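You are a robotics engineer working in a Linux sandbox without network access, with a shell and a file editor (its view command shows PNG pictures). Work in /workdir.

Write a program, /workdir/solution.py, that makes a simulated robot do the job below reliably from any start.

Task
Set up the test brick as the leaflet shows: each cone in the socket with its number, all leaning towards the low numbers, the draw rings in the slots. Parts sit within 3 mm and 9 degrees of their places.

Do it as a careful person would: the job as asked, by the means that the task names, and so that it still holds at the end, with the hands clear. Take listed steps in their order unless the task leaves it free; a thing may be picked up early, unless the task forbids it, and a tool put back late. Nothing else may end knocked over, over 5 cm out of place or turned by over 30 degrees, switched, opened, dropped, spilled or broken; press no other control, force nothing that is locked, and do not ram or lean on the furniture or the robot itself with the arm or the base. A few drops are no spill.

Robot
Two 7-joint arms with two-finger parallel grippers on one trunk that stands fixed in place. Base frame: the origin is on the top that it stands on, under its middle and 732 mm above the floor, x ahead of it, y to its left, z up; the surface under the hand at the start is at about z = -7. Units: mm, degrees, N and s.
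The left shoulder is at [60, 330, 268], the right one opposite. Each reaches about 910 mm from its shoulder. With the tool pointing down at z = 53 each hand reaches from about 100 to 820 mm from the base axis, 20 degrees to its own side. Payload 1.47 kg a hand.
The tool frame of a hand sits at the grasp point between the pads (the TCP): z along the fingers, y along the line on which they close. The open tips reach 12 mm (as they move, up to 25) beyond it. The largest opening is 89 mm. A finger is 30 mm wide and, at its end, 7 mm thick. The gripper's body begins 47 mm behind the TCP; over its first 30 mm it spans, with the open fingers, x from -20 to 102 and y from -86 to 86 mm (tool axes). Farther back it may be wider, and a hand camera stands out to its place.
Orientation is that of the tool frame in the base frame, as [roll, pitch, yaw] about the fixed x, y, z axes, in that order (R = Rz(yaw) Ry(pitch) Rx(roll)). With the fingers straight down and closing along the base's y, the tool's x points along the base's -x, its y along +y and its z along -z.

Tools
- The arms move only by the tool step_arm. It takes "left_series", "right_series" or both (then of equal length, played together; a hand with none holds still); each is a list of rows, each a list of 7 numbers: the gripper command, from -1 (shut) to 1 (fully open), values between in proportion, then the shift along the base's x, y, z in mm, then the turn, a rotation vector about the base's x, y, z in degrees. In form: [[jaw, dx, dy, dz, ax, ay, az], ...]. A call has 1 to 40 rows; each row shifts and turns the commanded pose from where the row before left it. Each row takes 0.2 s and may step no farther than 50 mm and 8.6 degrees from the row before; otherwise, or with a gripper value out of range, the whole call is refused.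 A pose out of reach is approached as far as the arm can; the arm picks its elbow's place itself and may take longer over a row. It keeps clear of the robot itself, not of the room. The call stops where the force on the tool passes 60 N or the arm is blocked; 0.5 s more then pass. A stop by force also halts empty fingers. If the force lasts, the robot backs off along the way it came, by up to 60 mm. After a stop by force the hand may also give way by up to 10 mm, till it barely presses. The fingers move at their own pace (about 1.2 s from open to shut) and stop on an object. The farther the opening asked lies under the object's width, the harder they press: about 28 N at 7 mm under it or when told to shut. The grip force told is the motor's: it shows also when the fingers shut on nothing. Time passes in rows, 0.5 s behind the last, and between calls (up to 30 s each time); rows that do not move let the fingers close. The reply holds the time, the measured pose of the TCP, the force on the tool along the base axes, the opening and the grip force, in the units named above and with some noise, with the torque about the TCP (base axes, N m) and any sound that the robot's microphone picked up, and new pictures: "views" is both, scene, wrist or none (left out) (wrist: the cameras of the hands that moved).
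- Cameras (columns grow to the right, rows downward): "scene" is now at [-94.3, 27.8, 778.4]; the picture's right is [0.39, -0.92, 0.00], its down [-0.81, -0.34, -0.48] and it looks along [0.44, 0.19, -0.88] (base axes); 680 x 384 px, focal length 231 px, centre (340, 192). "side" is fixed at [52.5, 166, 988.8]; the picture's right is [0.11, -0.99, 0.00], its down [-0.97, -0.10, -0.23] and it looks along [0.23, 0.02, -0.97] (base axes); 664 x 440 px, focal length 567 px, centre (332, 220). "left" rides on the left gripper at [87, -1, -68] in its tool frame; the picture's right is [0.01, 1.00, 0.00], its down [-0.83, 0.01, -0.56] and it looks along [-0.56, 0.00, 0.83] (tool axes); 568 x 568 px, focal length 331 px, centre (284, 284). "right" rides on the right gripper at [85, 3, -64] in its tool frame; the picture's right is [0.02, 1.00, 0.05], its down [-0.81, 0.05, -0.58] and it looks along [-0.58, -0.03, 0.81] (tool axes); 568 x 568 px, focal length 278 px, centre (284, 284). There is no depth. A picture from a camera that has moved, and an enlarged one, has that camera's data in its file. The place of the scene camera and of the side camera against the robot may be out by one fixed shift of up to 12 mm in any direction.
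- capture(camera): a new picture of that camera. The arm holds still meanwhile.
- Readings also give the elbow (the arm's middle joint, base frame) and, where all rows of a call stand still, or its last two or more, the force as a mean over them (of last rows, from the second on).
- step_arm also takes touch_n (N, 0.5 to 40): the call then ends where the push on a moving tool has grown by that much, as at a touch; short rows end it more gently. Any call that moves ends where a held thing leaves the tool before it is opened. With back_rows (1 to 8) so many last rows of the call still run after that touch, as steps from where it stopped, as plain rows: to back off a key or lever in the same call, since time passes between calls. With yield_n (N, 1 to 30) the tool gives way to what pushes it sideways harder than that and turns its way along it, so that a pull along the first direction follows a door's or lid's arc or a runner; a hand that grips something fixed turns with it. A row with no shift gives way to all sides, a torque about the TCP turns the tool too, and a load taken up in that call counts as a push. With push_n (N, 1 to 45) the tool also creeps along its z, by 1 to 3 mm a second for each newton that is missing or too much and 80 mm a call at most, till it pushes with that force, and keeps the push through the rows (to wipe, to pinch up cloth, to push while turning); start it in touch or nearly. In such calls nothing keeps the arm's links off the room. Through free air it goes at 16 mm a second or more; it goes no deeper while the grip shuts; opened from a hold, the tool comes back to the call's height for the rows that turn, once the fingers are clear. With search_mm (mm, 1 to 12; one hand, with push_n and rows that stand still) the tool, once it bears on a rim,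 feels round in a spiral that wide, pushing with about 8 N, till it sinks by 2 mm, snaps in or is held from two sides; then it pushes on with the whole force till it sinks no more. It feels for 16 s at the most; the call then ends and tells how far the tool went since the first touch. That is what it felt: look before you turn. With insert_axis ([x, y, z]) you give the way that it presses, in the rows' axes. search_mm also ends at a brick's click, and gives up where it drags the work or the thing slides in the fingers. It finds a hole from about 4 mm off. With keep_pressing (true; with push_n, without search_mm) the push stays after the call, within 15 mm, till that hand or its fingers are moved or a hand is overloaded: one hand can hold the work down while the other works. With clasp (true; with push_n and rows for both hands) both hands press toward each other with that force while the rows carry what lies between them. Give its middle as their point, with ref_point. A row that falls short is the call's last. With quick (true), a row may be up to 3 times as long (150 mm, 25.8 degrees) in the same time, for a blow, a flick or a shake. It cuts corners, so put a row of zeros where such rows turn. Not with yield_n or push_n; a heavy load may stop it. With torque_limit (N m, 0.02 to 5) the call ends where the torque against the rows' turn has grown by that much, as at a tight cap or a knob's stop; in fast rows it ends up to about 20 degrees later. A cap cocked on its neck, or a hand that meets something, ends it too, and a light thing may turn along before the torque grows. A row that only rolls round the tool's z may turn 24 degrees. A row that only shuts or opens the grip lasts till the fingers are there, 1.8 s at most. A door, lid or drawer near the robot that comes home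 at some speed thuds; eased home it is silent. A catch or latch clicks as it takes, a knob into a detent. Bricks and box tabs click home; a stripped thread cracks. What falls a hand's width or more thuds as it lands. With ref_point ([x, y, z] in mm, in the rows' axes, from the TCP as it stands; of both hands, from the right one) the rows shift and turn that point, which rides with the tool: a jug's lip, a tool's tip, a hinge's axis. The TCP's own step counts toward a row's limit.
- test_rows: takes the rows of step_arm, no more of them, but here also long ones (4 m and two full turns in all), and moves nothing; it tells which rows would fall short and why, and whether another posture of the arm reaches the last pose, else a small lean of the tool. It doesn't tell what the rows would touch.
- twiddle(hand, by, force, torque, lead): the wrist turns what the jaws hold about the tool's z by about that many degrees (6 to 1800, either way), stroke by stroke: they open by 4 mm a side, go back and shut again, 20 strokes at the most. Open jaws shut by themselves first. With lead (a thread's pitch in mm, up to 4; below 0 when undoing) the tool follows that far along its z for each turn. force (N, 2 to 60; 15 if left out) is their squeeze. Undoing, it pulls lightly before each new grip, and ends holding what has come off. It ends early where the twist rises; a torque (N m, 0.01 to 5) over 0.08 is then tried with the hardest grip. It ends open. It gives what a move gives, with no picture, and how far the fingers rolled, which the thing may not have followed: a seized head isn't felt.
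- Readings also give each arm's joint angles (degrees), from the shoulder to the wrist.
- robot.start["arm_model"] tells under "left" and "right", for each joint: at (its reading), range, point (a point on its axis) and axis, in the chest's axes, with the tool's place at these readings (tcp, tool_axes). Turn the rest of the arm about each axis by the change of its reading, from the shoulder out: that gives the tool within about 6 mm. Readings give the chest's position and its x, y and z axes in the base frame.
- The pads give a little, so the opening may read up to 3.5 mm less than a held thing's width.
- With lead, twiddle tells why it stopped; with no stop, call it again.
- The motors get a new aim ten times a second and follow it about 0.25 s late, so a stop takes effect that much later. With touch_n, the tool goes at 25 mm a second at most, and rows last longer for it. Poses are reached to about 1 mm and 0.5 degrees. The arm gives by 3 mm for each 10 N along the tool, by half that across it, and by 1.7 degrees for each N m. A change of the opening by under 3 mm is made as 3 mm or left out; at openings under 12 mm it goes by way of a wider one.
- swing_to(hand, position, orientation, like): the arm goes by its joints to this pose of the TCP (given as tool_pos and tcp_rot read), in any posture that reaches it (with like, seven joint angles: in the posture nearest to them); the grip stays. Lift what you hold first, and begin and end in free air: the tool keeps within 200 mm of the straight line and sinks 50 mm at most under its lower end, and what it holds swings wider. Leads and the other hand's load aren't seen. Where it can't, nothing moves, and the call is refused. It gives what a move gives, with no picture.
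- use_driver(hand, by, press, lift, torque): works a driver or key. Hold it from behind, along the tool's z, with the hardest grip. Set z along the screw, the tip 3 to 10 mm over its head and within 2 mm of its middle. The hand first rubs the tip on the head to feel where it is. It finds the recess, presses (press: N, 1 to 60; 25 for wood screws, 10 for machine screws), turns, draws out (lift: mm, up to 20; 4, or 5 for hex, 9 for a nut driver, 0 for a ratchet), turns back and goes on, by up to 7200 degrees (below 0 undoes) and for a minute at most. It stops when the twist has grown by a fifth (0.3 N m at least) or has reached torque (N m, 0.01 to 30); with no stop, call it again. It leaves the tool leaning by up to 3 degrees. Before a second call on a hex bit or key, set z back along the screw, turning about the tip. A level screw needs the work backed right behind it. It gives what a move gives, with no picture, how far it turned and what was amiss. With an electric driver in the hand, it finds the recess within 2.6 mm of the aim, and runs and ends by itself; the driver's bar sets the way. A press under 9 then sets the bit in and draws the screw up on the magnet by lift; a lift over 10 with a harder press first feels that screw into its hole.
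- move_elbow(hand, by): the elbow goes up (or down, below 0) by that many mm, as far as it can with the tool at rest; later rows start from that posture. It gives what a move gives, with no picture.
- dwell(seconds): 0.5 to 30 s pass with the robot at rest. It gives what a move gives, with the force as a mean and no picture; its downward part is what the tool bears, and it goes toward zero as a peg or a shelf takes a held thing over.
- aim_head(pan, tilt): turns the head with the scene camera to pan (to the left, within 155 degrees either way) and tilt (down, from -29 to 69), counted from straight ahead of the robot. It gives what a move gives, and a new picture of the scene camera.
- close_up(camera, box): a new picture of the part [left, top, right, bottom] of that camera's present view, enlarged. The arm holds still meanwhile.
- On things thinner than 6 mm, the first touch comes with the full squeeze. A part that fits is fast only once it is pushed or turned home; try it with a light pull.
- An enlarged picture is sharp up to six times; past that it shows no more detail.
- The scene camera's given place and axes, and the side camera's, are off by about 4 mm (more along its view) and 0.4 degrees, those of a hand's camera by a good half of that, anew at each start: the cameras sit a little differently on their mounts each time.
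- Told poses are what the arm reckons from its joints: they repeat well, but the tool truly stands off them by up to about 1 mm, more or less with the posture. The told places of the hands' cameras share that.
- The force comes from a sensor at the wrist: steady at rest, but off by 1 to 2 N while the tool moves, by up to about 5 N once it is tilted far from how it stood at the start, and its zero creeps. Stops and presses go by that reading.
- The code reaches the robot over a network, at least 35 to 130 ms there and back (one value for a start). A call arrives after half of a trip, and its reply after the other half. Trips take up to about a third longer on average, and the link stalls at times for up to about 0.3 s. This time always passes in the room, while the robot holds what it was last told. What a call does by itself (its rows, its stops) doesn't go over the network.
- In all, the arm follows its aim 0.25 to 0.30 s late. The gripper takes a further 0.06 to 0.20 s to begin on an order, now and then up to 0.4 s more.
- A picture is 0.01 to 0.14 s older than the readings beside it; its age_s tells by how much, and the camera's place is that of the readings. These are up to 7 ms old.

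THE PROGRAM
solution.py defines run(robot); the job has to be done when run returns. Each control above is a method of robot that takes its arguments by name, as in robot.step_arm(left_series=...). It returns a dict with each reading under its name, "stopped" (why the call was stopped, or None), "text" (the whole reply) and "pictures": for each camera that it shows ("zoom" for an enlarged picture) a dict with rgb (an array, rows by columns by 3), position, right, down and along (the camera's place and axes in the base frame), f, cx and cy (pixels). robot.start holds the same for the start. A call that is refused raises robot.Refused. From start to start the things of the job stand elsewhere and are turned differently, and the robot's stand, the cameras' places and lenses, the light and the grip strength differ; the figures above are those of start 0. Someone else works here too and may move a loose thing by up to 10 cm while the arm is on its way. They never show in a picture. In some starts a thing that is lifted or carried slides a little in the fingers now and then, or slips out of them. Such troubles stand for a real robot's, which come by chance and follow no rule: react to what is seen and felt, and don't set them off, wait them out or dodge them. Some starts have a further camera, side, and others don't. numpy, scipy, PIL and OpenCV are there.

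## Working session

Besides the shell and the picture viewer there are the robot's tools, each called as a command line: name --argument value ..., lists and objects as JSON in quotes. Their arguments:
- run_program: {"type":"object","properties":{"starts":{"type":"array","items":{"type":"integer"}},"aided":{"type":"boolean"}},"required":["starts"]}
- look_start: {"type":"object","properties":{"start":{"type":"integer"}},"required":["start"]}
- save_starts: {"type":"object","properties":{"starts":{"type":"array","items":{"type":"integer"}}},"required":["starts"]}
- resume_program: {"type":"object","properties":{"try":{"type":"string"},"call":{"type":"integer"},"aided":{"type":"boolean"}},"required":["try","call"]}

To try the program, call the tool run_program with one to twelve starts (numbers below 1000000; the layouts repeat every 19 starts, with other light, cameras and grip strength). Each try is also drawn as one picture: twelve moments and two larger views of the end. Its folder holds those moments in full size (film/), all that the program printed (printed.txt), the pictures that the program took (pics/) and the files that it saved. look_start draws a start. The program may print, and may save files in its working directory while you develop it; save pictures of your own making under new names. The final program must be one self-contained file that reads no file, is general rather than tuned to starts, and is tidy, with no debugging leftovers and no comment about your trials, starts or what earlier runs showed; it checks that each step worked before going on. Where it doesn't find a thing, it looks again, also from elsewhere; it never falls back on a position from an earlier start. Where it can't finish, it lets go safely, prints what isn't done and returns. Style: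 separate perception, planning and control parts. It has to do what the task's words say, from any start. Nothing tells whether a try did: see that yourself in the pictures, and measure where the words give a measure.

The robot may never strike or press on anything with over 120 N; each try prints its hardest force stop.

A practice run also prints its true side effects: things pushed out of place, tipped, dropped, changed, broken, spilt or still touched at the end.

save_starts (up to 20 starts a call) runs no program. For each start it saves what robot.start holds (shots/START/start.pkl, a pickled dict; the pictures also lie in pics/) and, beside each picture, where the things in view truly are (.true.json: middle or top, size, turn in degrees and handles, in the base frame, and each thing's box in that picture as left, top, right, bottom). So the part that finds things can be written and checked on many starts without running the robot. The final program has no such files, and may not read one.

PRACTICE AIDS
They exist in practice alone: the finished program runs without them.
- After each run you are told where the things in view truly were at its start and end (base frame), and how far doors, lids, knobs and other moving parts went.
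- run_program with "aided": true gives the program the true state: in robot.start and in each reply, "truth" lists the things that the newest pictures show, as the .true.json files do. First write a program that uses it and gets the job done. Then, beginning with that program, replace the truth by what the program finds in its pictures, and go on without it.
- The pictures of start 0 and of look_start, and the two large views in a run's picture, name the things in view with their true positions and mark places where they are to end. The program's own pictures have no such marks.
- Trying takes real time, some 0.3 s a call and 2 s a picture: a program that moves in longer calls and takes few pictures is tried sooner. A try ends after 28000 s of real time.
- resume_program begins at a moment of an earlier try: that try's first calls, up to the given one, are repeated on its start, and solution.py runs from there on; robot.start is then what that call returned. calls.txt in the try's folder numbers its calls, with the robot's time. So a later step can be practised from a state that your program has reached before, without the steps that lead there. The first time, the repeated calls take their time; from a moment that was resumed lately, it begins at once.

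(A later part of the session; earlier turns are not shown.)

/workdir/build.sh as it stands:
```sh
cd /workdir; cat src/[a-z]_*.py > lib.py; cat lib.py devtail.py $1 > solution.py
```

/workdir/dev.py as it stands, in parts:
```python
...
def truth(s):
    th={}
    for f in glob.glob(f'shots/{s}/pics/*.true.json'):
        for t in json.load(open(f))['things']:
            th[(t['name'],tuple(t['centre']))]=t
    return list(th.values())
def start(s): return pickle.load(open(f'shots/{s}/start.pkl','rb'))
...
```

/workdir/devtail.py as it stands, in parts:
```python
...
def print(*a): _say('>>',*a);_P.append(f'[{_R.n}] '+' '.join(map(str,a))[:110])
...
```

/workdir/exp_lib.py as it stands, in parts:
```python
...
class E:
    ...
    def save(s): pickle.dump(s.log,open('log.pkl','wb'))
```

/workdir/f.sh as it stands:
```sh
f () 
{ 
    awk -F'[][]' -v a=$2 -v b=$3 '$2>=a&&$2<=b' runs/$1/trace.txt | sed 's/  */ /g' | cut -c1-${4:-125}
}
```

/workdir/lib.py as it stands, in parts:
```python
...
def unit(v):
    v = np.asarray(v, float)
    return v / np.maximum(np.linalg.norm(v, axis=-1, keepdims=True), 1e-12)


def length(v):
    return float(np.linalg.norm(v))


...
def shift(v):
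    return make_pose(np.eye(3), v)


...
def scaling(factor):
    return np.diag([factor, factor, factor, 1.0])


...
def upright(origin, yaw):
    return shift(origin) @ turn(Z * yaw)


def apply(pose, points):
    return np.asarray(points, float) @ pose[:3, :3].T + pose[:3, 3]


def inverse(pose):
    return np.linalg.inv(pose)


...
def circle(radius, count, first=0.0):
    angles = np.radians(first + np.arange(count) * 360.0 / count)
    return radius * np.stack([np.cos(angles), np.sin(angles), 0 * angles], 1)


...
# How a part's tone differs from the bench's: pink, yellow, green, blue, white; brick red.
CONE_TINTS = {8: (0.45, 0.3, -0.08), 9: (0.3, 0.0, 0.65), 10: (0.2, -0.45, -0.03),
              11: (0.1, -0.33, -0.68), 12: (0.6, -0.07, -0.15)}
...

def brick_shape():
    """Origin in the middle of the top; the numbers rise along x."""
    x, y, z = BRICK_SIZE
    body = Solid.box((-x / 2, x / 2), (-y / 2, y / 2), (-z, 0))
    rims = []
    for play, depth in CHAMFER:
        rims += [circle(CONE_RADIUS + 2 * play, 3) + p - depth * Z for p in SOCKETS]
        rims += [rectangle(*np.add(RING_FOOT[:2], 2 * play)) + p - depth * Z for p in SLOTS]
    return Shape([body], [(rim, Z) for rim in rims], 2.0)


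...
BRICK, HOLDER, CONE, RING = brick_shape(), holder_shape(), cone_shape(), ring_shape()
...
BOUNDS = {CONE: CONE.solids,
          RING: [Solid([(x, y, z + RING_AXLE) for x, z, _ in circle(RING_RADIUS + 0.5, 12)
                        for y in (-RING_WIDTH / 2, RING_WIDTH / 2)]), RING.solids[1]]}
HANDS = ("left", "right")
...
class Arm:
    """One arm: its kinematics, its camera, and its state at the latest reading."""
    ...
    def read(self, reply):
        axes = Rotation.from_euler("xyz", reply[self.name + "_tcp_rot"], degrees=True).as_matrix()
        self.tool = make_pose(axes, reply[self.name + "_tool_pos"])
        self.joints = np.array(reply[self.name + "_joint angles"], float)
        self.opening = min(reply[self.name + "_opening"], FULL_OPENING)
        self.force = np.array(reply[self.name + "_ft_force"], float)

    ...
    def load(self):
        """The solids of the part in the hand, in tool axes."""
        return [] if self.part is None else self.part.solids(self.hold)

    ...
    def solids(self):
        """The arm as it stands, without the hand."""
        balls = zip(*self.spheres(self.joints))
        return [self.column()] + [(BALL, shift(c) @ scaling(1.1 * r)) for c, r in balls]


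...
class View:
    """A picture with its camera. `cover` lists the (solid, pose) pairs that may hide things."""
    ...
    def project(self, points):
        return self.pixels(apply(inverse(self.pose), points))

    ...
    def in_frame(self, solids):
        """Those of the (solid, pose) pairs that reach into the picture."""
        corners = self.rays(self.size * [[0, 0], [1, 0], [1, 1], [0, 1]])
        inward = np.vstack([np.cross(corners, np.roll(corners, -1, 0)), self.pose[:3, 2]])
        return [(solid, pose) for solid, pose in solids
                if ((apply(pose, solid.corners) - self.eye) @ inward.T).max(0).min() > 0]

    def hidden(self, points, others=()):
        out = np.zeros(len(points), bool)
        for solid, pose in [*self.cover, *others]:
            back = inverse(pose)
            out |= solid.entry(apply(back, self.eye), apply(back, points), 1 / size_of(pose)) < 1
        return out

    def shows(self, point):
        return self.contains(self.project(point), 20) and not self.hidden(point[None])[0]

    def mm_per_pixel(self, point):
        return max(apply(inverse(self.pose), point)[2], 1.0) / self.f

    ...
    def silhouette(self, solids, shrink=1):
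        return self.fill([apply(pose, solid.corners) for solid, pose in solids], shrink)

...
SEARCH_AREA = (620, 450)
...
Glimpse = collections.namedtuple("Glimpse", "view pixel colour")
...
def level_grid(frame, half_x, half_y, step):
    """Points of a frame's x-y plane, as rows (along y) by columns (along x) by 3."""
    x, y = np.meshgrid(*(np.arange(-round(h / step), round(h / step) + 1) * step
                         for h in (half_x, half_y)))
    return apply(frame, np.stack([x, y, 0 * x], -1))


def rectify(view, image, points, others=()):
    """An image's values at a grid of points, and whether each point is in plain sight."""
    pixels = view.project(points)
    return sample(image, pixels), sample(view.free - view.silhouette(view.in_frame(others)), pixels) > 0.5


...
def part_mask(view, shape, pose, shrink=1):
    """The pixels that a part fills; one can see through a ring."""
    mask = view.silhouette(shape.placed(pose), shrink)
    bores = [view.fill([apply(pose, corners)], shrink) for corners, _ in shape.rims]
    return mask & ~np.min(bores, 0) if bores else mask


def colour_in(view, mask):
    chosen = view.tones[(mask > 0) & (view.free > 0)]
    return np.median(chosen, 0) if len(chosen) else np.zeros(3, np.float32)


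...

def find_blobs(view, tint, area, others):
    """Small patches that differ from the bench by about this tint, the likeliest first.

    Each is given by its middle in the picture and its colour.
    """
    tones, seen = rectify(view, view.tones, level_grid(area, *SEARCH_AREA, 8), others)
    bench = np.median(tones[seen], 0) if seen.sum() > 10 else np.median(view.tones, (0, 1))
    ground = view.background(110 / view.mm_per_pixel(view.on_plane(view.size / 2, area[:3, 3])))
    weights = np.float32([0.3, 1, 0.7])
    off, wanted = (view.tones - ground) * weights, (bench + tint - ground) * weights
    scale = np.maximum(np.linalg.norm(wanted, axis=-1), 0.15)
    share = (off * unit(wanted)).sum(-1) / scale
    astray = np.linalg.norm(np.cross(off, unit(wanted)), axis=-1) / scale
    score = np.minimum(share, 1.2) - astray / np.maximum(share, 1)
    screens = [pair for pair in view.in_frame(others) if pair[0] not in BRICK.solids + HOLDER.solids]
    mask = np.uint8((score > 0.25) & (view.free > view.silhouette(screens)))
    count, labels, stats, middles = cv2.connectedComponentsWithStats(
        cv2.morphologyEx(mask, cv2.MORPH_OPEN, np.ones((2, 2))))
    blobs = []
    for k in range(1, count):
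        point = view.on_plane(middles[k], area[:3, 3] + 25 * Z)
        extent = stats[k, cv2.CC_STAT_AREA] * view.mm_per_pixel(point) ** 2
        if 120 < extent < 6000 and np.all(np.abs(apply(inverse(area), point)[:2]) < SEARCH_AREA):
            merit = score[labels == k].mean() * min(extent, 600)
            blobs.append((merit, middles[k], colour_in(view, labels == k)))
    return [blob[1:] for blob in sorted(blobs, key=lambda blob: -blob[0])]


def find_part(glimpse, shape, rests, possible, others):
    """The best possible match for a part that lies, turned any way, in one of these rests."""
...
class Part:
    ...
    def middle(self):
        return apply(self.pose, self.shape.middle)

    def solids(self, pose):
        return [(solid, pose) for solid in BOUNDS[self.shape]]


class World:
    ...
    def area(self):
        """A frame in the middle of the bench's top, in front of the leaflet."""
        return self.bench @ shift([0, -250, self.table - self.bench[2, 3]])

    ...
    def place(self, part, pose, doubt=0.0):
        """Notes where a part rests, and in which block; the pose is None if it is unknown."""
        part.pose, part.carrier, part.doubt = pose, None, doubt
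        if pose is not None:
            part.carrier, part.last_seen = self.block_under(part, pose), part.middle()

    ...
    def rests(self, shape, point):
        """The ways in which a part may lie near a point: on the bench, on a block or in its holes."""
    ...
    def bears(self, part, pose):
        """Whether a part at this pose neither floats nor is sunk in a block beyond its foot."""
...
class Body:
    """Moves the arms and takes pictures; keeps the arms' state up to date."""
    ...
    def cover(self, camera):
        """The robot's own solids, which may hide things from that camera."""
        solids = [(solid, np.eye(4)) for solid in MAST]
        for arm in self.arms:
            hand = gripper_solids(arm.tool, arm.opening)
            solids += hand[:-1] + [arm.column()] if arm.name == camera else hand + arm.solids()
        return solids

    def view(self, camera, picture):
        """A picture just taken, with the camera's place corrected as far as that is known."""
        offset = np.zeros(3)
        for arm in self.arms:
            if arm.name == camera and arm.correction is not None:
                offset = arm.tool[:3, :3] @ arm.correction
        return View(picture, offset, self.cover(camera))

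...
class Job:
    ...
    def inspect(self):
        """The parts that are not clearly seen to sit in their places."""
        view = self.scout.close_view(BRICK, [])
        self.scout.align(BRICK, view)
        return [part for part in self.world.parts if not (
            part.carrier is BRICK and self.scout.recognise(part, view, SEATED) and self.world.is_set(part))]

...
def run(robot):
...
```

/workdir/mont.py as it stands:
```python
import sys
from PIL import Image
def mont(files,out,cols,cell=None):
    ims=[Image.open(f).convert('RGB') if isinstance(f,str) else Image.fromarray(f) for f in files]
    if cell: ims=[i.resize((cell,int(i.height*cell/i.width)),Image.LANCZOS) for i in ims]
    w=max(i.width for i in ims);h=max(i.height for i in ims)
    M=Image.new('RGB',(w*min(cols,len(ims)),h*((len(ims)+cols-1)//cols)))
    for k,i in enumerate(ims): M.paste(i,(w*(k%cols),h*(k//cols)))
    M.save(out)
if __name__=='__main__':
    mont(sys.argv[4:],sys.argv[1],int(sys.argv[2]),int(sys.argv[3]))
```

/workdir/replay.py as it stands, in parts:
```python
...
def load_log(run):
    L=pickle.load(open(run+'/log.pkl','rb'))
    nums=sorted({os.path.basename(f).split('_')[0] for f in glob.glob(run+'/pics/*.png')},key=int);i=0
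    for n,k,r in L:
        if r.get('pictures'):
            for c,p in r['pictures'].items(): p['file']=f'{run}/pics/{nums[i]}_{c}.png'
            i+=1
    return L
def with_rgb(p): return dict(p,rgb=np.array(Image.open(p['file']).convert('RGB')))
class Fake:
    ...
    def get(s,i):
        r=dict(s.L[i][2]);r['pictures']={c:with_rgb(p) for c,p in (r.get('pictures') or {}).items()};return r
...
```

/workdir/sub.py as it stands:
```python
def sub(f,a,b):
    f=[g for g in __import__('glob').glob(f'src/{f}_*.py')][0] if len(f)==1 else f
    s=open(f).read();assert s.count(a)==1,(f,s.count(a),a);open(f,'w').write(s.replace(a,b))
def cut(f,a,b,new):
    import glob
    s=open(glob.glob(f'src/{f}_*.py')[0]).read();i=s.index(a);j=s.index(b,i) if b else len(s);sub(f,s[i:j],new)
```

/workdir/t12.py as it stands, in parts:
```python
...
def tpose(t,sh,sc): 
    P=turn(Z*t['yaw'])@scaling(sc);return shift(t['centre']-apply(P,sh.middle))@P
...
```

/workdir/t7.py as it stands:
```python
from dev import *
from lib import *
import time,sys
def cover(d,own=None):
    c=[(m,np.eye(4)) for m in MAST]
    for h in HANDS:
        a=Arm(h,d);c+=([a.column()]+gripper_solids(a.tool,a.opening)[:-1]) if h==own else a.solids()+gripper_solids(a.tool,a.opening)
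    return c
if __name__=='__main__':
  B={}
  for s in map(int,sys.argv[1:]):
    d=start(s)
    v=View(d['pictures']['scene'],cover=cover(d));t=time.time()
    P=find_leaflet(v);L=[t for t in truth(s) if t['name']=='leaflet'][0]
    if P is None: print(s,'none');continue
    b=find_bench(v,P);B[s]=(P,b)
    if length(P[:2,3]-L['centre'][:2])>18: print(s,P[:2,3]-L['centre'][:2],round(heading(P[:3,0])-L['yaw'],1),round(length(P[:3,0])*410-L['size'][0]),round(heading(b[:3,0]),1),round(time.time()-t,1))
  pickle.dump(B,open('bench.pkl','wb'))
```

```bash
cd /workdir && . ./f.sh; grep -n -E "blobs|find_part|tumbled" runs/023_start154/trace.txt | sed 's/  */ /g' | cut -c1-150 | head -70; python3 - <<'E'
import pickle,glob
seen={}
for f in sorted(glob.glob('runs/0[12]*/log.pkl')):
    s=int(f.split('start')[1].split('/')[0])%19
    for n,k,r in pickle.load(open(f,'rb')):
        for t in r.get('truth') or []:
            if t['name'] not in('firing cone','draw ring','leaflet','test brick','cone holder'): seen[s,t['name']]=(t['centre'],t['size'])
B=pickle.load(open('bench.pkl','rb'))
from lib import *
for k in sorted(seen): print(k,*seen[k],apply(inverse(B[k[0]][1]),seen[k][0]).round())
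E
```

```text
30:[31] blobs [[313, 274], [370, 169]]
31:[32] blobs [[339, 195]]
32:[32] spot_part find_part ring 0.92 [ 74.8 145. 26.9] yaw -90.0 tilt 0.0 ERR [-8.2 -5. -0.1] -0.0 t0
33:[32] blobs [[370, 169]]
34:[33] blobs [[332, 202]]
35:[33] spot_part find_part ring 0.93 [452.6 79. 27. ] yaw 89.4 tilt 0.0 ERR [-6.4 -6. -0. ] 0.4 t0
36:[33] blobs []
37:[34] blobs []
38:[37] blobs []
39:[40] blobs []
40:[43] blobs []
41:[46] blobs []
42:[49] blobs []
43:[53] blobs []
44:[58] blobs []
45:[61] blobs []
46:[64] blobs []
132:[197] blobs []
134:[201] blobs [[26, 209]]
135:[202] blobs []
137:[205] blobs [[296, 237], [279, 232]]
138:[206] blobs [[242, 283]]
139:[206] spot_part find_part ring 0.94 [ 82. 150.1 26.7] yaw -90.0 tilt 0.0 ERR [-1. 0.1 -0.3] 0.0 t0
158:[236] blobs [[210, 395]]
159:[237] blobs [[271, 271]]
160:[237] spot_part find_part ring 0.98 [201.2 27.5 27. ] yaw 73.1 tilt 0.0 ERR [-1.8 -0.5 -0. ] 0.1 t0
178:[264] blobs [[372, 170]]
179:[265] blobs [[324, 205]]
180:[265] spot_part find_part ring 0.91 [452.5 78.9 27. ] yaw -90.7 tilt 0.0 ERR [-6.5 -6.1 -0. ] 0.3 t0
182:[268] blobs []
185:[271] blobs []
188:[274] blobs []
189:[275] blobs [[370, 169]]
190:[276] blobs [[331, 204]]
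191:[276] spot_part find_part ring 0.92 [452.6 79. 27. ] yaw -90.7 tilt 0.0 ERR [-6.4 -6. -0. ] 0.3 t0
194:[279] blobs []
195:[282] blobs []
198:[285] blobs []
199:[286] blobs [[370, 169]]
200:[287] blobs [[332, 203]]
201:[287] spot_part find_part ring 0.92 [452.6 79. 27. ] yaw 89.2 tilt 0.0 ERR [-6.4 -6. -0. ] 0.2 t0
220:[294] blobs []
223:[297] blobs []
226:[300] blobs []
227:[301] blobs []
228:[302] blobs []
229:[305] blobs []
230:[308] blobs []
231:[311] blobs []
232:[314] blobs []
233:[318] blobs []
234:[323] blobs []
235:[328] blobs []
236:[331] blobs []
237:[334] blobs [[373, 170]]
238:[335] blobs [[314, 198]]
239:[335] spot_part find_part ring 0.93 [452.6 79. 27. ] yaw -90.5 tilt 0.0 ERR [-6.4 -6. -0. ] 0.5 t0
241:[340] blobs []
243:[344] blobs []
246:[347] blobs []
247:[348] blobs [[369, 169]]
248:[349] blobs [[338, 203]]
249:[349] spot_part find_part ring 0.92 [452.6 79. 27. ] yaw -90.7 tilt 0.0 ERR [-6.4 -6. -0. ] 0.3 t0
251:[352] blobs []
254:[355] blobs []
257:[358] blobs []
258:[359] blobs [[371, 169]]
259:[360] blobs [[326, 199]]
260:[360] spot_part find_part ring 0.92 [452.6 79. 27. ] yaw -90.7 tilt 0.0 ERR [-6.4 -6. -0. ] 0.3 t0
(0, 'brush jar') [465.0, -392.0, 59.0] [94.0, 94.0, 133.0] [527.  -0.  64.]
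(2, 'brush jar') [206.0, -436.0, 64.0] [93.0, 93.0, 131.0] [533. 109.  69.]
(7, 'brush jar') [655.0, -180.0, 60.0] [94.0, 94.0, 134.0] [564.  80.  65.]
(10, 'brush jar') [638.0, -759.0, 60.0] [96.0, 96.0, 130.0] [644.  20.  65.]
(11, 'brush jar') [595.0, -333.0, 61.0] [94.0, 94.0, 139.0] [575. -45.  66.]
(12, 'brush jar') [965.0, -256.0, 57.0] [94.0, 94.0, 129.0] [496.   0.  62.]
(13, 'brush jar') [1172.0, 129.0, 63.0] [97.0, 97.0, 129.0] [490.  11.  68.]
(14, 'brush jar') [177.0, -464.0, 59.0] [98.0, 98.0, 135.0] [487.  48.  64.]
(15, 'brush jar') [1022.0, -160.0, 60.0] [96.0, 96.0, 135.0] [417.  51.  65.]
(18, 'brush jar') [267.0, -500.0, 59.0] [94.0, 94.0, 131.0] [569.  55.  64.]
```

```bash
cd /workdir && export OMP_NUM_THREADS=1 && cat > t55.py <<'E'
from t12 import *
import replay
L=replay.load_log('runs/'+sys.argv[1].replace('_','_start'));ims=[]
for n in map(int,sys.argv[2:]):
    (c,p),=L[n][2]['pictures'].items();v=View(replay.with_rgb(p));ims.append(np.uint8(v.rgb))
    for t in L[n][2]['truth']:
        if t['name']=='draw ring':
            P=tpose(t,RING,1);m=cv2.erode(part_mask(v,RING,P),np.ones((2,2)));h=cv2.dilate(m,np.ones((41,41)))-cv2.dilate(m,np.ones((15,15)))
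            if m.sum()>10: print(n,c,t['centre'],m.sum(),np.median(v.rgb[m>0],0),colour_in(v,m),colour_in(v,h),np.median(v.tones,(0,1)))
mont(ims,'v/a.png',3,480)
E
python3 t55.py 023_154 197 205 236 268 271 275
```

```text
197 left [83.0, 150.0, 27.0] 1207 [77. 43. 20.] [3.86 0.51 0.86] [4.64 0.15 0.35] [4.51 0.14 0.33]
197 left [203.0, 28.0, 27.0] 2769 [87. 53. 26.] [4.01 0.49 0.9 ] [4.33 0.2  0.38] [4.51 0.14 0.33]
205 left [83.0, 150.0, 27.0] 765 [99. 60. 31.] [4.17 0.47 0.82] [4.58 0.16 0.35] [4.63 0.09 0.29]
205 left [203.0, 28.0, 27.0] 724 [101.  59.  28.] [4.12 0.48 0.86] [4.37 0.19 0.37] [4.63 0.09 0.29]
236 left [314.0, 57.0, 49.0] 1079 [50. 50. 42.] [ 3.97 -0.01  0.12] [4.44 0.11 0.36] [4.74 0.06 0.31]
236 left [203.0, 28.0, 27.0] 735 [49. 37. 30.] [3.76 0.19 0.32] [4.04 0.   0.13] [4.74 0.06 0.31]
236 left [459.0, 85.0, 27.0] 1449 [101.  60.  31.] [4.14 0.47 0.85] [4.41 0.17 0.35] [4.74 0.06 0.31]
268 left [314.0, 57.0, 49.0] 1073 [41. 40. 33.] [ 3.77 -0.    0.13] [4.34 0.11 0.35] [4.58 0.07 0.31]
268 left [314.0, 128.0, 49.0] 1289 [87. 60. 31.] [4.13 0.45 0.82] [4.49 0.14 0.4 ] [4.58 0.07 0.31]
268 left [459.0, 85.0, 27.0] 1460 [80. 46. 22.] [3.9  0.49 0.86] [4.26 0.17 0.36] [4.58 0.07 0.31]
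271 left [314.0, 57.0, 49.0] 1405 [77. 46. 22.] [3.91 0.5  0.86] [4.48 0.17 0.42] [4.81 0.06 0.29]
271 left [314.0, 128.0, 49.0] 1040 [76. 44. 19.] [3.89 0.5  0.86] [4.67 0.14 0.39] [4.81 0.06 0.29]
271 left [459.0, 85.0, 27.0] 680 [103.  61.  30.] [4.18 0.46 0.83] [4.45 0.18 0.35] [4.81 0.06 0.29]
275 scene [314.0, 57.0, 49.0] 127 [65. 33. 19.] [3.83 0.49 0.67] [4.04 0.24 0.29] [4.77 0.05 0.14]
275 scene [314.0, 128.0, 49.0] 125 [68. 36. 21.] [3.81 0.52 0.7 ] [4.25 0.21 0.32] [4.77 0.05 0.14]
275 scene [459.0, 85.0, 27.0] 102 [63. 35. 22.] [3.88 0.54 0.63] [4.48 0.14 0.24] [4.77 0.05 0.14]
```

View /workdir/v/a.png

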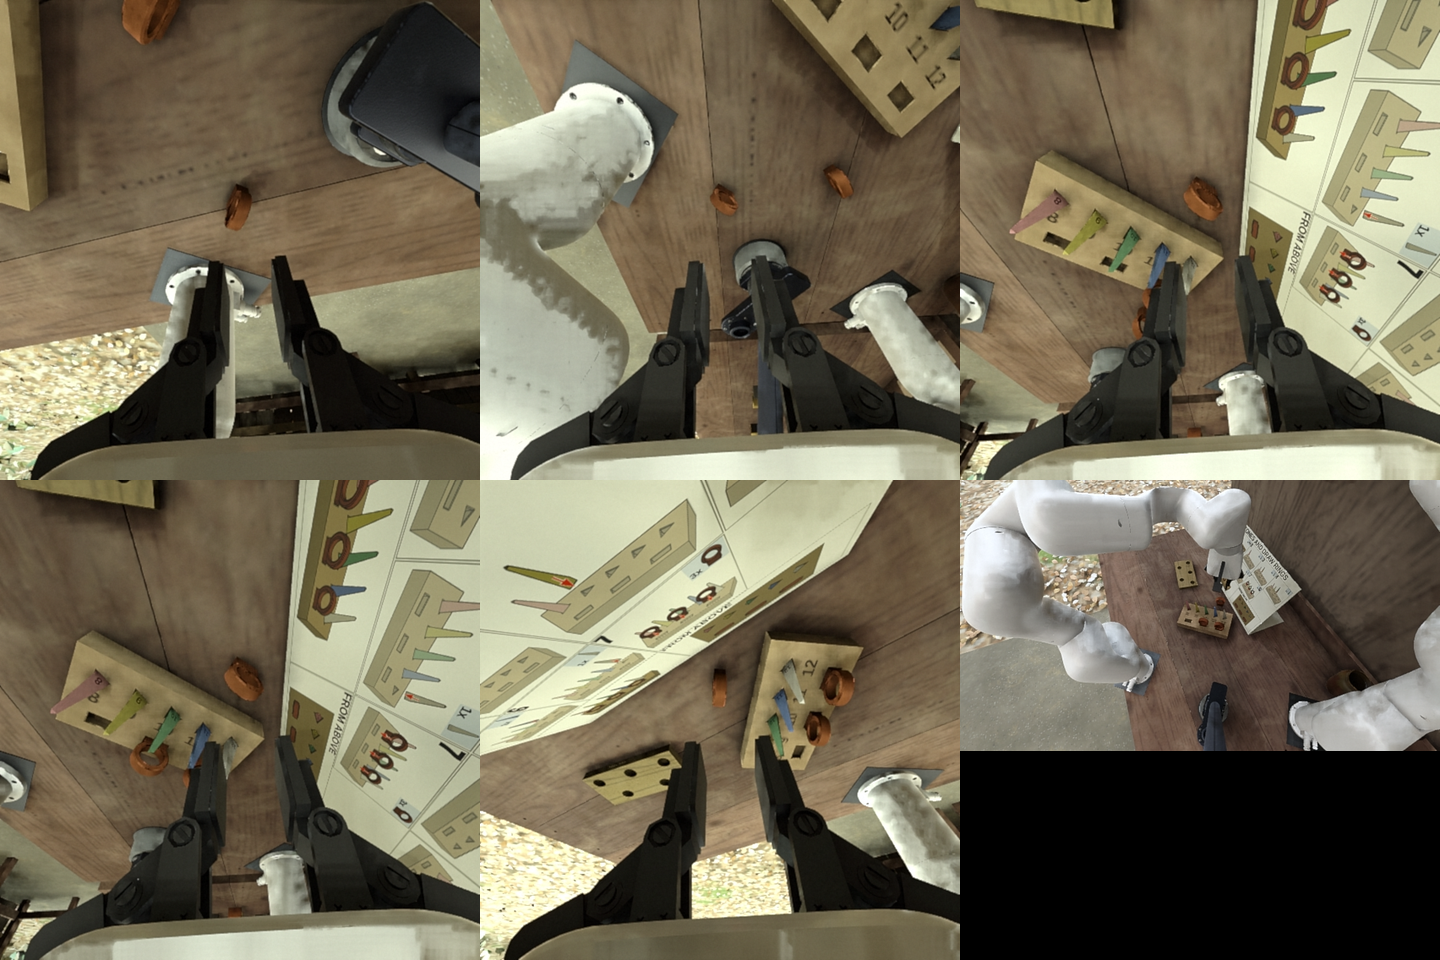

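save_starts --starts '[154,160,161,162,163,164,165,166,167,168,169,170,171,172,173,174,175,176,177,178]'

```text
shots/154: start.pkl, pics/000_scene.true.json, pics/000_right.true.json, pics/000_left.true.json, pics/000_side.true.json
shots/160: start.pkl, pics/000_scene.true.json, pics/000_right.true.json, pics/000_left.true.json, pics/000_side.true.json
start 161: the simulator could not run this start; take another
shots/162: start.pkl, pics/000_scene.true.json, pics/000_right.true.json, pics/000_left.true.json, pics/000_side.true.json
shots/163: start.pkl, pics/000_scene.true.json, pics/000_right.true.json, pics/000_left.true.json, pics/000_side.true.json
shots/164: start.pkl, pics/000_scene.true.json, pics/000_right.true.json, pics/000_left.true.json, pics/000_side.true.json
shots/165: start.pkl, pics/000_scene.true.json, pics/000_right.true.json, pics/000_left.true.json, pics/000_side.true.json
start 166: the simulator could not run this start; take another
shots/167: start.pkl, pics/000_scene.true.json, pics/000_right.true.json, pics/000_left.true.json, pics/000_side.true.json
shots/168: start.pkl, pics/000_scene.true.json, pics/000_right.true.json, pics/000_left.true.json, pics/000_side.true.json
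shots/169: start.pkl, pics/000_scene.true.json, pics/000_right.true.json, pics/000_left.true.json, pics/000_side.true.json
shots/170: start.pkl, pics/000_scene.true.json, pics/000_right.true.json, pics/000_left.true.json, pics/000_side.true.json
shots/171: start.pkl, pics/000_scene.true.json, pics/000_right.true.json, pics/000_left.true.json, pics/000_side.true.json
shots/172: start.pkl, pics/000_scene.true.json, pics/000_right.true.json, pics/000_left.true.json, pics/000_side.true.json
shots/173: start.pkl, pics/000_scene.true.json, pics/000_right.true.json, pics/000_left.true.json, pics/000_side.true.json
shots/174: start.pkl, pics/000_scene.true.json, pics/000_right.true.json, pics/000_left.true.json, pics/000_side.true.json
shots/175: start.pkl, pics/000_scene.true.json, pics/000_right.true.json, pics/000_left.true.json, pics/000_side.true.json
shots/176: start.pkl, pics/000_scene.true.json, pics/000_right.true.json, pics/000_left.true.json, pics/000_side.true.json
shots/177: start.pkl, pics/000_scene.true.json, pics/000_right.true.json, pics/000_left.true.json, pics/000_side.true.json
shots/178: start.pkl, pics/000_scene.true.json, pics/000_right.true.json, pics/000_left.true.json, pics/000_side.true.json
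```

```bash
cd /workdir && ls shots | wc -l; du -sh shots runs; df -h . | tail -1
```

```text
114
594M	shots
2.7G	runs
/dev/vda        252G  4.9G   77G   7% /
```

```bash
cd /workdir && export OMP_NUM_THREADS=1 && cat > t56.py <<'E'
"""colour statistics of the parts against the bench"""
from t12 import *
def tworld(s):
    d=start(s);T=truth(s);G=truth(s%19);arms=[Arm(h,d) for h in HANDS]
    b=[t for t in T if t['name']=='test brick'][0];L=[t for t in T if t['name']=='leaflet'][0];tb=b['foot_top_z'][0]
    w=World(upright([*L['centre'][:2],tb],L['yaw'])@scaling(L['size'][0]/410),B[s%19][1],arms);w.scale=b['size'][0]/228;w.table=tb;w.blocks[BRICK]=tpose(b,BRICK,w.scale)
    for t in T:
        if t['name']=='cone holder': w.blocks[HOLDER]=tpose(t,HOLDER,w.scale)
    J=json.load(open(f'shots/{s}/pics/000_scene.true.json'))['things']
    for p,t in zip(w.parts,[t for t in J if t['name'] in('firing cone','draw ring')]): w.place(p,tpose(t,p.shape,w.scale))
    return d,w
if __name__=='__main__':
  out=[]
  for s in sorted(map(int,os.listdir('shots'))):
    if not os.path.exists(f'shots/{s}/start.pkl'): continue
    d,w=tworld(s)
    for c in HANDS:
        v=View(d['pictures'][c],cover=cover(d,c))
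        tones,seen=rectify(v,v.tones,level_grid(w.area(),*SEARCH_AREA,8),w.solids())
        if seen.sum()<10: continue
        for k,p in enumerate(w.parts):
            if p.pose is None or not v.shows(p.middle()) or v.hidden(p.middle()[None],w.solids(p))[0]: continue
            m=cv2.erode(part_mask(v,p.shape,p.pose),np.ones((3,3)));h=cv2.dilate(m,np.ones((41,41)))-cv2.dilate(m,np.ones((15,15)))
            if m.sum()>30: out.append([s,c=='right',k,*colour_in(v,m),*np.median(tones[seen],0),*colour_in(v,h)])
  np.save('col.npy',out)
E
python3 t56.py; python3 - <<'E'
import numpy as np,cv2
from mont import mont
a=np.load('/workdir/col.npy');print(len(a),len(set(a[a[:,2]>4,0])));ims=[]
C=[(255,100,180),(200,180,0),(0,160,0),(0,0,255),(130,130,130)]+[(200,0,0)]*3
for name,D,S in (('abs',a[:,3:6],0),('rel bench',a[:,3:6]-a[:,6:9],0),('L vs rg',(a[:,3:6]-a[:,6:9])[:,[2,1,0]],0)):
    im=np.full((480,480,3),255,np.uint8)
    for g in np.arange(-1,1.3,.25): cv2.line(im,(int(200+g*200),0),(int(200+g*200),480),(225,)*3 if g else (0,0,0));cv2.line(im,(0,int(260-g*200)),(480,int(260-g*200)),(225,)*3 if g else (0,0,0))
    for r,d in zip(a,D):
        cv2.circle(im,(int(200+d[1]*200),int(260-d[2]*200)),2,C[int(r[2])],-1)
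        if name=='abs': cv2.circle(im,(int(200+r[7]*200),int(260-r[8]*200)),1,(0,0,0),-1)
    cv2.putText(im,name,(3,14),0,.5,(0,0,0));ims.append(im)
mont(ims,'/workdir/v/a.png',3,480)
E
```

```text
747 98
```

View /workdir/v/a.png

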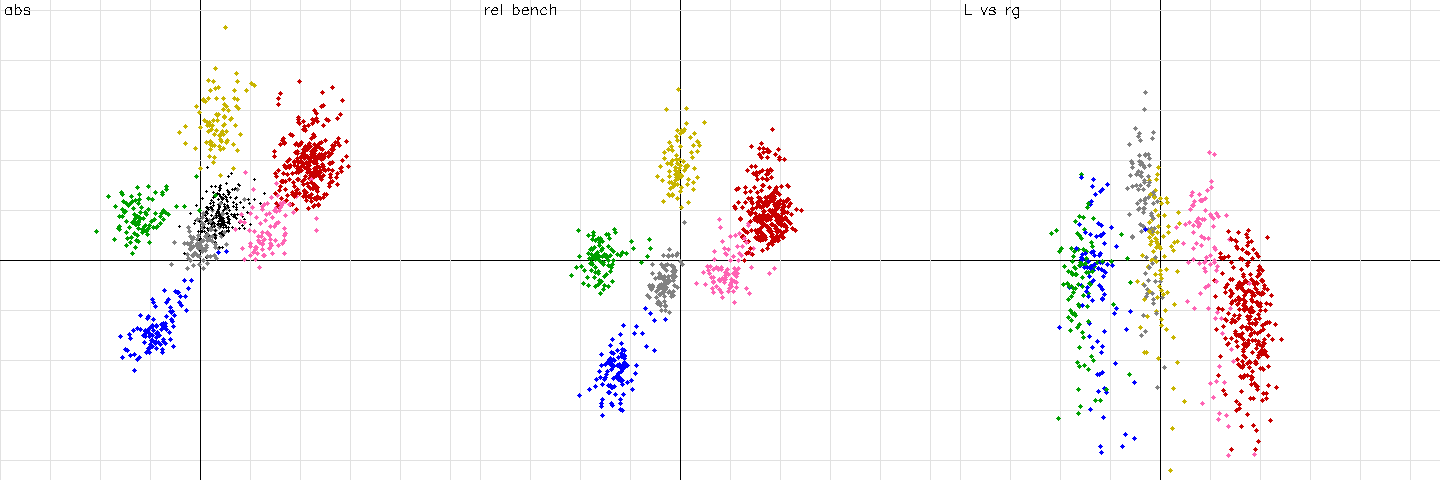

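```bash
cd /workdir && export OMP_NUM_THREADS=1 && cat > t57.py <<'E'
"""blob benchmark over the saved starts"""
from t56 import *
import lib,inspect,multiprocessing as mp
src=inspect.getsource(lib.find_blobs)
def variant(*reps):
    s=src
    for a,b in reps: assert a in s,a;s=s.replace(a,b)
    g=dict(vars(lib));exec(s,g);return g['find_blobs']
tol=lambda k:('astray / np.maximum(share, 1)',f'(astray - {k} * share).clip(0) / np.maximum(share, 1)')
NEW=[(0.2,0.25,-0.06),(0.1,0,0.5),(-0.05,-0.4,0),(-0.05,-0.32,-0.55),(0.45,-0.08,-0.12)]+[(-0.3,0.43,0.3)]*3
V={'old':(variant(),None),'new':(variant(),NEW),'tol.3/.3':(variant(tol(.3),('> 0.25','> 0.3')),NEW),'tol.3/.4':(variant(tol(.3),('> 0.25','> 0.4')),NEW),'tol.5/.45':(variant(tol(.5),('> 0.25','> 0.45')),NEW),'tol.4/.4old':(variant(tol(.4),('> 0.25','> 0.4')),None)}
def one(s):
    d,w=tworld(s);out=[]
    for c in d['pictures']:
        v=View(d['pictures'][c],cover=cover(d,c))
        for k,p in enumerate(w.parts):
            if k<5 and (c not in HANDS or s%2): continue
            if p.pose is None or not v.shows(p.middle()): continue
            m=part_mask(v,p.shape,p.pose);scr=[x for x in w.solids(p) if x[0] not in BRICK.solids+HOLDER.solids]
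            if (m*(v.free>v.silhouette(v.in_frame(scr)))).sum()<.8*m.sum() or v.hidden(p.middle()[None],w.solids(p))[0]: continue
            row=[]
            for f,T in V.values():
                b=f(v,p.tint if T is None else np.float32(T[k]),w.area(),w.solids(p));e=[length(x[0]-v.project(p.middle()))*v.mm_per_pixel(p.middle()) for x in b]
                row.append(int(np.argmin(e)) if e and min(e)<(18 if c in HANDS else 32) else 9)
            out.append((s,c,min(k,5),row))
    return out
if __name__=='__main__':
    S=[s for s in sorted(map(int,os.listdir('shots'))) if os.path.exists(f'shots/{s}/start.pkl')]
    R=sum(mp.Pool(2).map(one,S),[]);print(list(V))
    for k in range(6):
        for cams in (HANDS,('scene','side')):
            a=np.array([r[3] for r in R if r[2]==k and r[1] in cams])
            if len(a): print(k,cams[0],len(a),'missed',(a>3).sum(0),'notfirst',(a>0).sum(0))
    print([(r[0],r[1],''.join(map(str,r[3]))) for r in R if r[2]==5 and r[3][3]>3])
E
time python3 t57.py
```

```text
['old', 'new', 'tol.3/.3', 'tol.3/.4', 'tol.5/.45', 'tol.4/.4old']
0 left 40 missed [9 6 5 5 5 8] notfirst [9 6 5 5 5 8]
1 left 43 missed [7 2 5 2 3 6] notfirst [7 3 6 3 4 6]
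2 left 49 missed [1 0 0 0 0 0] notfirst [1 0 0 0 0 0]
3 left 48 missed [2 1 0 0 0 1] notfirst [2 1 0 0 0 1]
4 left 44 missed [14 11 10 11 10 14] notfirst [35 25 25 27 29 36]
5 left 285 missed [1 0 0 0 0 1] notfirst [5 0 0 0 0 2]
5 scene 635 missed [9 0 0 1 1 0] notfirst [22 19 22 14 14 13]
[(84, 'scene', '000991')]
real	3m40.440s
user	6m0.051s
sys	0m53.546s
```

```bash
cd /workdir && export OMP_NUM_THREADS=1 && cat > e.py <<'E'
from sub import *
cut('b','CONE_TINTS = ','\n\ndef brick_shape','''CONE_TINTS = {8: (0.3, 0.27, -0.07), 9: (0.2, 0.0, 0.6), 10: (0.1, -0.43, 0.0),
              11: (0.0, -0.33, -0.62), 12: (0.55, -0.08, -0.13)}
RING_TINT = (-0.3, 0.43, 0.3)
''')
sub('d','''    astray = np.linalg.norm(np.cross(off, unit(wanted)), axis=-1) / scale
    score = np.minimum(share, 1.2) - astray / np.maximum(share, 1)''','''    astray = np.linalg.norm(np.cross(off, unit(wanted)), axis=-1) / scale - 0.3 * share
    score = np.minimum(share, 1.2) - astray.clip(0) / np.maximum(share, 1)''')
sub('d','(score > 0.25)','(score > 0.36)')
E
python3 e.py; sh build.sh; cat > t58.py <<'E'
"""ring finding in all recorded search close-ups"""
from t56 import *
import replay,re,multiprocessing as mp
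def one(run):
    s=int(run.split('start')[1]);L=replay.load_log(run);out=[]
    if not L[0][2].get('truth') or not os.path.exists(run+'/trace.txt'): return []
    ns=sorted({int(m) for m in re.findall(r'\[(\d+)\]\s+spot_part find_part ring',open(run+'/trace.txt').read())})
    d=dict(L[0][2]);b=Body(type('R',(),dict(start=d)));_,w=tworld(s%19);G=[t for t in d['truth'] if t['name']=='leaflet']
    if not G: return []
    dz=G[0]['foot_top_z'][0]-w.table;w.table+=dz;w.blocks={k:shift(Z*dz)@P for k,P in w.blocks.items()}
    for p in w.parts: w.place(p,None)
    for n,(nm,a,r) in enumerate(L):
        for arm in b.arms:
            if arm.name+'_tool_pos' in r: arm.read(r)
        if n in ns and nm=='close_up':
            v=b.view(a['camera'],replay.with_rgb(r['pictures']['zoom']));T=[t for t in r['truth'] if t['name']=='draw ring']
            if not T: continue
            t=min(T,key=lambda t:length(v.project(t['centre'])-v.size/2))
            if t['tilt']>2: continue
            oth=w.solids()+[x for u in r['truth'] if u is not t and u['name'] in('draw ring','firing cone') for sh in [RING if u['name'][0]=='d' else CONE] for x in [(so,tpose(u,sh,w.scale)) for so in BOUNDS[sh]]]
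            bl=find_blobs(v,np.float32(RING_TINT),w.area(),oth)[:3]
            if not bl: out.append((run[5:],n,a['camera'],0,99));continue
            g=Glimpse(v,*min(bl,key=lambda x:length(x[0]-v.project(t['centre']))));m=find_part(g,RING,w.rests(RING,np.array(t['centre'])),lambda P:w.bears(w.rings[0],P),oth)
            out.append((run[5:],n,a['camera'],round(float(m.quality),2),99 if m.pose is None else round(length(apply(m.pose,RING.middle)-t['centre']),1)))
    return out
if __name__=='__main__':
    runs={r.split('start')[1]:r for r in sorted(glob.glob('runs/0[12]*')) if os.path.exists(r+'/log.pkl')}
    R=sum(mp.Pool(2).map(one,runs.values(),1),[]);print(len(runs),len(R),sum(r[2] in HANDS for r in R))
    for r in R:
        if r[3]<(.85 if r[2] in HANDS else .72) or r[4]>(4 if r[2] in HANDS else 30): print(r)
E
time python3 t58.py
```

```text
multiprocessing.pool.RemoteTraceback: 
"""
Traceback (most recent call last):
  File "/workdir/t58.py", line 5, in one
    s=int(run.split('start')[1]);L=replay.load_log(run);out=[]
                                   ~~~~~~~~~~~~~~~^^^^^
  File "/workdir/replay.py", line 10, in load_log
    for c,p in r['pictures'].items(): p['file']=f'{run}/pics/{nums[i]}_{c}.png'
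                                                              ~~~~^^^
IndexError: list index out of range
"""

The above exception was the direct cause of the following exception:

Traceback (most recent call last):
  File "/workdir/t58.py", line 28, in <module>
    R=sum(mp.Pool(2).map(one,runs.values(),1),[]);print(len(runs),len(R),sum(r[2] in HANDS for r in R))
          ~~~~~~~~~~~~~~^^^^^^^^^^^^^^^^^^^^^
IndexError: list index out of range

real	1m30.442s
user	2m53.516s
sys	0m3.063s
```

```bash
cd /workdir && export OMP_NUM_THREADS=1 && sed -i "s/p\['file'\]=f'{run}\/pics\/{nums\[i\]}_{c}.png'/p['file']=f'{run}\/pics\/{nums[i]}_{c}.png' if i<len(nums) else None/" replay.py && sed -i "s/if n in ns and nm=='close_up':/if n in ns and nm=='close_up' and r['pictures']['zoom']['file']:/" t58.py && time python3 t58.py; sh build.sh extra.py
```

```text
44 274 128
('010_start106', 225, 'left', 0.77, 2.4)
('011_start16', 34, 'scene', 0.67, 11.5)
('011_start16', 36, 'scene', 0.65, 11.9)
('011_start18', 159, 'left', 0.68, 1.1)
('011_start18', 191, 'left', 0.68, 1.7)
('011_start18', 221, 'left', 0.8, 1.8)
('011_start29', 207, 'right', 0.84, 0.8)
('012_start20', 218, 'right', 0.84, 4.5)
('012_start32', 165, 'right', 0.82, 6.5)
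('012_start32', 191, 'right', 0.9, 4.8)
('012_start32', 221, 'right', 0.91, 4.4)
('013_start48', 162, 'right', 0.67, 1.2)
('013_start48', 188, 'right', 0.76, 1.6)
('013_start48', 219, 'right', 0.66, 2.7)
('022_start51', 175, 'right', 0.66, 1.4)
('022_start51', 207, 'right', 0.79, 2.4)
('022_start51', 237, 'right', 0.81, 2.8)
('020_start55', 225, 'right', 0.86, 4.2)
('018_start64', 164, 'left', 0.76, 1.3)
('018_start64', 199, 'left', 0.78, 2.2)
('018_start64', 225, 'left', 0.76, 1.5)
('018_start73', 37, 'scene', 0.63, 9.2)
('018_start77', 34, 'scene', 0.64, 10.1)
('018_start77', 35, 'scene', 0.66, 10.0)
('018_start77', 36, 'scene', 0.64, 10.0)
('018_start77', 40, 'side', 0.6, 14.6)
('018_start77', 44, 'right', 0.91, 4.8)
('018_start80', 201, 'right', 0.84, 1.2)
('020_start113', 42, 'left', 0.82, 2.2)
('020_start113', 170, 'left', 0.84, 2.9)
('020_start113', 209, 'left', 0.8, 2.5)
('020_start113', 239, 'left', 0.84, 4.3)
('020_start114', 166, 'left', 0.91, 6.3)
('020_start114', 196, 'left', 0.91, 5.8)
('020_start114', 226, 'left', 0.85, 5.7)
('022_start116', 37, 'scene', 0.64, 24.7)
('022_start116', 176, 'left', 0.78, 3.5)
('022_start118', 33, 'scene', 0.46, 3.9)
('022_start118', 34, 'scene', 0.51, 9.1)
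('022_start118', 35, 'scene', 0.48, 9.6)
('022_start129', 200, 'right', 0.83, 3.0)
('022_start129', 229, 'right', 0.71, 2.8)
('023_start153', 233, 'right', 0.83, 1.3)
('023_start154', 206, 'left', 0.83, 2.1)
('023_start154', 237, 'left', 0.98, 7.8)
real	1m32.204s
user	2m57.666s
sys	0m3.144s
```

run_program --starts '[154,157,158,159]' --aided true

```text
start 154: the program ran to its end; ended at 371 s after 320 calls; force stops 0; side effects: none; picture: runs/025_start154/film.png
truly, at the start (base frame, mm): firing cone middle [547.0, 252.0, 44.0], turned 53.0 degrees; firing cone middle [674.0, 319.0, 44.0], turned -97.0 degrees; firing cone middle [623.0, 354.0, 44.0], turned 173.0 degrees; firing cone middle [545.0, 311.0, 44.0], turned -38.0 degrees; firing cone middle [607.0, 292.0, 44.0], turned 48.0 degrees; draw ring middle [83.0, 150.0, 27.0], turned -90.0 degrees; draw ring middle [203.0, 28.0, 27.0], turned 73.0 degrees; draw ring middle [459.0, 85.0, 27.0], turned -91.0 degrees; leaflet middle [555.0, -22.0, 128.0], turned -142.0 degrees; test brick middle [347.0, 128.0, 15.0], turned -90.0 degrees; cone holder middle [596.0, 310.0, 7.0], turned -152.0 degrees
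truly, at the end (base frame, mm): firing cone middle [373.0, 214.0, 58.0], turned -90.0 degrees; firing cone middle [374.0, 172.0, 58.0], turned -90.0 degrees; firing cone middle [373.0, 129.0, 58.0], turned -91.0 degrees; firing cone middle [373.0, 88.0, 58.0], turned -90.0 degrees; firing cone middle [373.0, 45.0, 58.0], turned -90.0 degrees; draw ring middle [314.0, 57.0, 49.0], turned -90.0 degrees; draw ring middle [314.0, 198.0, 49.0], turned 90.0 degrees; draw ring middle [314.0, 128.0, 49.0], turned -90.0 degrees
[40] LEAFLET 4.0 [1.7 1.5 2.1]
[40] OFF holder 100 -20
[44] cone 8 is not where it was
[76] OFF brick 30 0
[94] cone 9 has shifted in the fingers, or its place was moved
[134] OFF holder 50 4
[138] cone 11 is not where it was
[199] OFF ring 2 70 -8
[204] ring 2 is not where it was
[240] OFF brick 50 -19
[257] ring 3 has shifted in the fingers, or its place was moved
[274] OFF ring 1 100 23
[278] ring 1 is not where it was
[320] All cones and rings sit in the brick.
cpu 52

start 157: the program ran to its end; ended at 420 s after 345 calls; force stops 0; side effects: none; picture: runs/025_start157/film.png
truly, at the start (base frame, mm): firing cone middle [205.0, 589.0, 39.0], turned 42.0 degrees; firing cone middle [207.0, 504.0, 39.0], turned -95.0 degrees; firing cone middle [255.0, 617.0, 39.0], turned 35.0 degrees; firing cone middle [261.0, 479.0, 39.0], turned 20.0 degrees; firing cone middle [257.0, 547.0, 39.0], turned -41.0 degrees; draw ring middle [365.0, 161.0, 22.0], turned -100.0 degrees; draw ring middle [202.0, -107.0, 22.0], turned -168.0 degrees; draw ring middle [141.0, 111.0, 22.0], turned 23.0 degrees; leaflet middle [595.0, 258.0, 136.0], turned -82.0 degrees; test brick middle [264.0, 231.0, 11.0], turned -106.0 degrees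; cone holder middle [233.0, 546.0, 4.0], turned -87.0 degrees
truly, at the end (base frame, mm): firing cone middle [317.0, 296.0, 52.0], turned -107.0 degrees; firing cone middle [305.0, 258.0, 52.0], turned -106.0 degrees; firing cone middle [294.0, 220.0, 52.0], turned -107.0 degrees; firing cone middle [282.0, 182.0, 52.0], turned -107.0 degrees; firing cone middle [271.0, 145.0, 52.0], turned -107.0 degrees; draw ring middle [240.0, 235.0, 43.0], turned -107.0 degrees; draw ring middle [259.0, 298.0, 43.0], turned -107.0 degrees; draw ring middle [221.0, 172.0, 43.0], turned 73.0 degrees; brush jar middle [648.0, -259.0, 63.0], turned -176.0 degrees
[54] LEAFLET 20.0 [15.  30.   5.7]
[54] OFF holder 15 3
[60] cone 8 is not where it was
[93] OFF brick 8 -4
[154] OFF holder 30 -1
[160] cone 11 is not where it was
[231] OFF ring 1 30 18
[236] ring 1 is not where it was
[272] OFF brick 8 5
[303] OFF ring 2 50 -8
[307] ring 2 is not where it was
[345] All cones and rings sit in the brick.
cpu 61

start 158: the program ran to its end; ended at 372 s after 325 calls; force stops 0; side effects: none; picture: runs/025_start158/film.png
truly, at the start (base frame, mm): firing cone middle [176.0, 72.0, 36.0], turned -74.0 degrees; firing cone middle [170.0, 133.0, 36.0], turned 118.0 degrees; firing cone middle [248.0, 39.0, 36.0], turned -160.0 degrees; firing cone middle [292.0, 77.0, 36.0], turned -104.0 degrees; firing cone middle [231.0, 103.0, 36.0], turned 27.0 degrees; draw ring middle [611.0, -61.0, 20.0], turned -155.0 degrees; draw ring middle [541.0, -94.0, 20.0], turned 108.0 degrees; draw ring middle [320.0, -217.0, 20.0], turned 80.0 degrees; test brick middle [422.0, -164.0, 9.0], turned -48.0 degrees; leaflet middle [600.0, 118.0, 116.0], turned -34.0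 degrees; cone holder middle [222.0, 80.0, 2.0], turned -23.0 degrees
truly, at the end (base frame, mm): firing cone middle [392.0, -85.0, 49.0], turned -48.0 degrees; firing cone middle [418.0, -114.0, 49.0], turned -49.0 degrees; firing cone middle [444.0, -142.0, 49.0], turned -48.0 degrees; firing cone middle [469.0, -172.0, 49.0], turned -48.0 degrees; firing cone middle [496.0, -202.0, 49.0], turned -47.0 degrees; draw ring middle [447.0, -230.0, 40.0], turned 132.0 degrees; draw ring middle [360.0, -132.0, 40.0], turned 132.0 degrees; draw ring middle [403.0, -181.0, 40.0], turned 132.0 degrees
[48] LEAFLET 4.0 [1.3 1.4 0.9]
[48] OFF holder 70 17
[52] cone 8 is not where it was
[83] OFF brick 15 4
[138] OFF holder 8 -1
[196] OFF ring 2 15 -8
[200] ring 2 is not where it was
[242] OFF brick 15 -9
[259] a block was moved
[276] OFF ring 3 100 -11
[280] ring 3 is not where it was
[325] All cones and rings sit in the brick.
cpu 64

start 159: the program ran to its end; ended at 438 s after 338 calls; force stops 0; side effects: none; picture: runs/025_start159/film.png
truly, at the start (base frame, mm): firing cone middle [328.0, 570.0, 37.0], turned 23.0 degrees; firing cone middle [328.0, 499.0, 37.0], turned 26.0 degrees; firing cone middle [332.0, 431.0, 37.0], turned 84.0 degrees; firing cone middle [277.0, 458.0, 37.0], turned 154.0 degrees; firing cone middle [278.0, 537.0, 37.0], turned -122.0 degrees; draw ring middle [144.0, 233.0, 20.0], turned -169.0 degrees; draw ring middle [559.0, 7.0, 20.0], turned 22.0 degrees; draw ring middle [477.0, -2.0, 20.0], turned 37.0 degrees; leaflet middle [546.0, 378.0, 135.0], turned -81.0 degrees; cone holder middle [303.0, 498.0, 2.0], turned -89.0 degrees; brush jar middle [655.0, -180.0, 60.0], turned -158.0 degrees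; test brick middle [314.0, 232.0, 8.0], turned -99.0 degrees
truly, at the end (base frame, mm): firing cone middle [352.0, 309.0, 50.0], turned -99.0 degrees; firing cone middle [346.0, 269.0, 50.0], turned -99.0 degrees; firing cone middle [339.0, 229.0, 50.0], turned -99.0 degrees; firing cone middle [333.0, 190.0, 50.0], turned -99.0 degrees; firing cone middle [327.0, 150.0, 50.0], turned -99.0 degrees; draw ring middle [273.0, 170.0, 41.0], turned 81.0 degrees; draw ring middle [294.0, 303.0, 41.0], turned 81.0 degrees; draw ring middle [284.0, 236.0, 41.0], turned 81.0 degrees; brush jar middle [655.0, -180.0, 60.0], turned -158.0 degrees
[50] LEAFLET 4.0 [2.2 2.5 1.9]
[50] OFF holder 8 4
[80] OFF brick 30 -12
[98] cone 9 has shifted in the fingers, or its place was moved
[115] cone 10 is not where it was
[147] OFF holder 15 -2
[151] cone 11 is not where it was
[223] OFF ring 2 100 -9
[227] ring 2 is not where it was
[265] OFF brick 8 5
[301] OFF ring 1 8 4
[306] ring 1 is not where it was
[338] All cones and rings sit in the brick.
cpu 57
```

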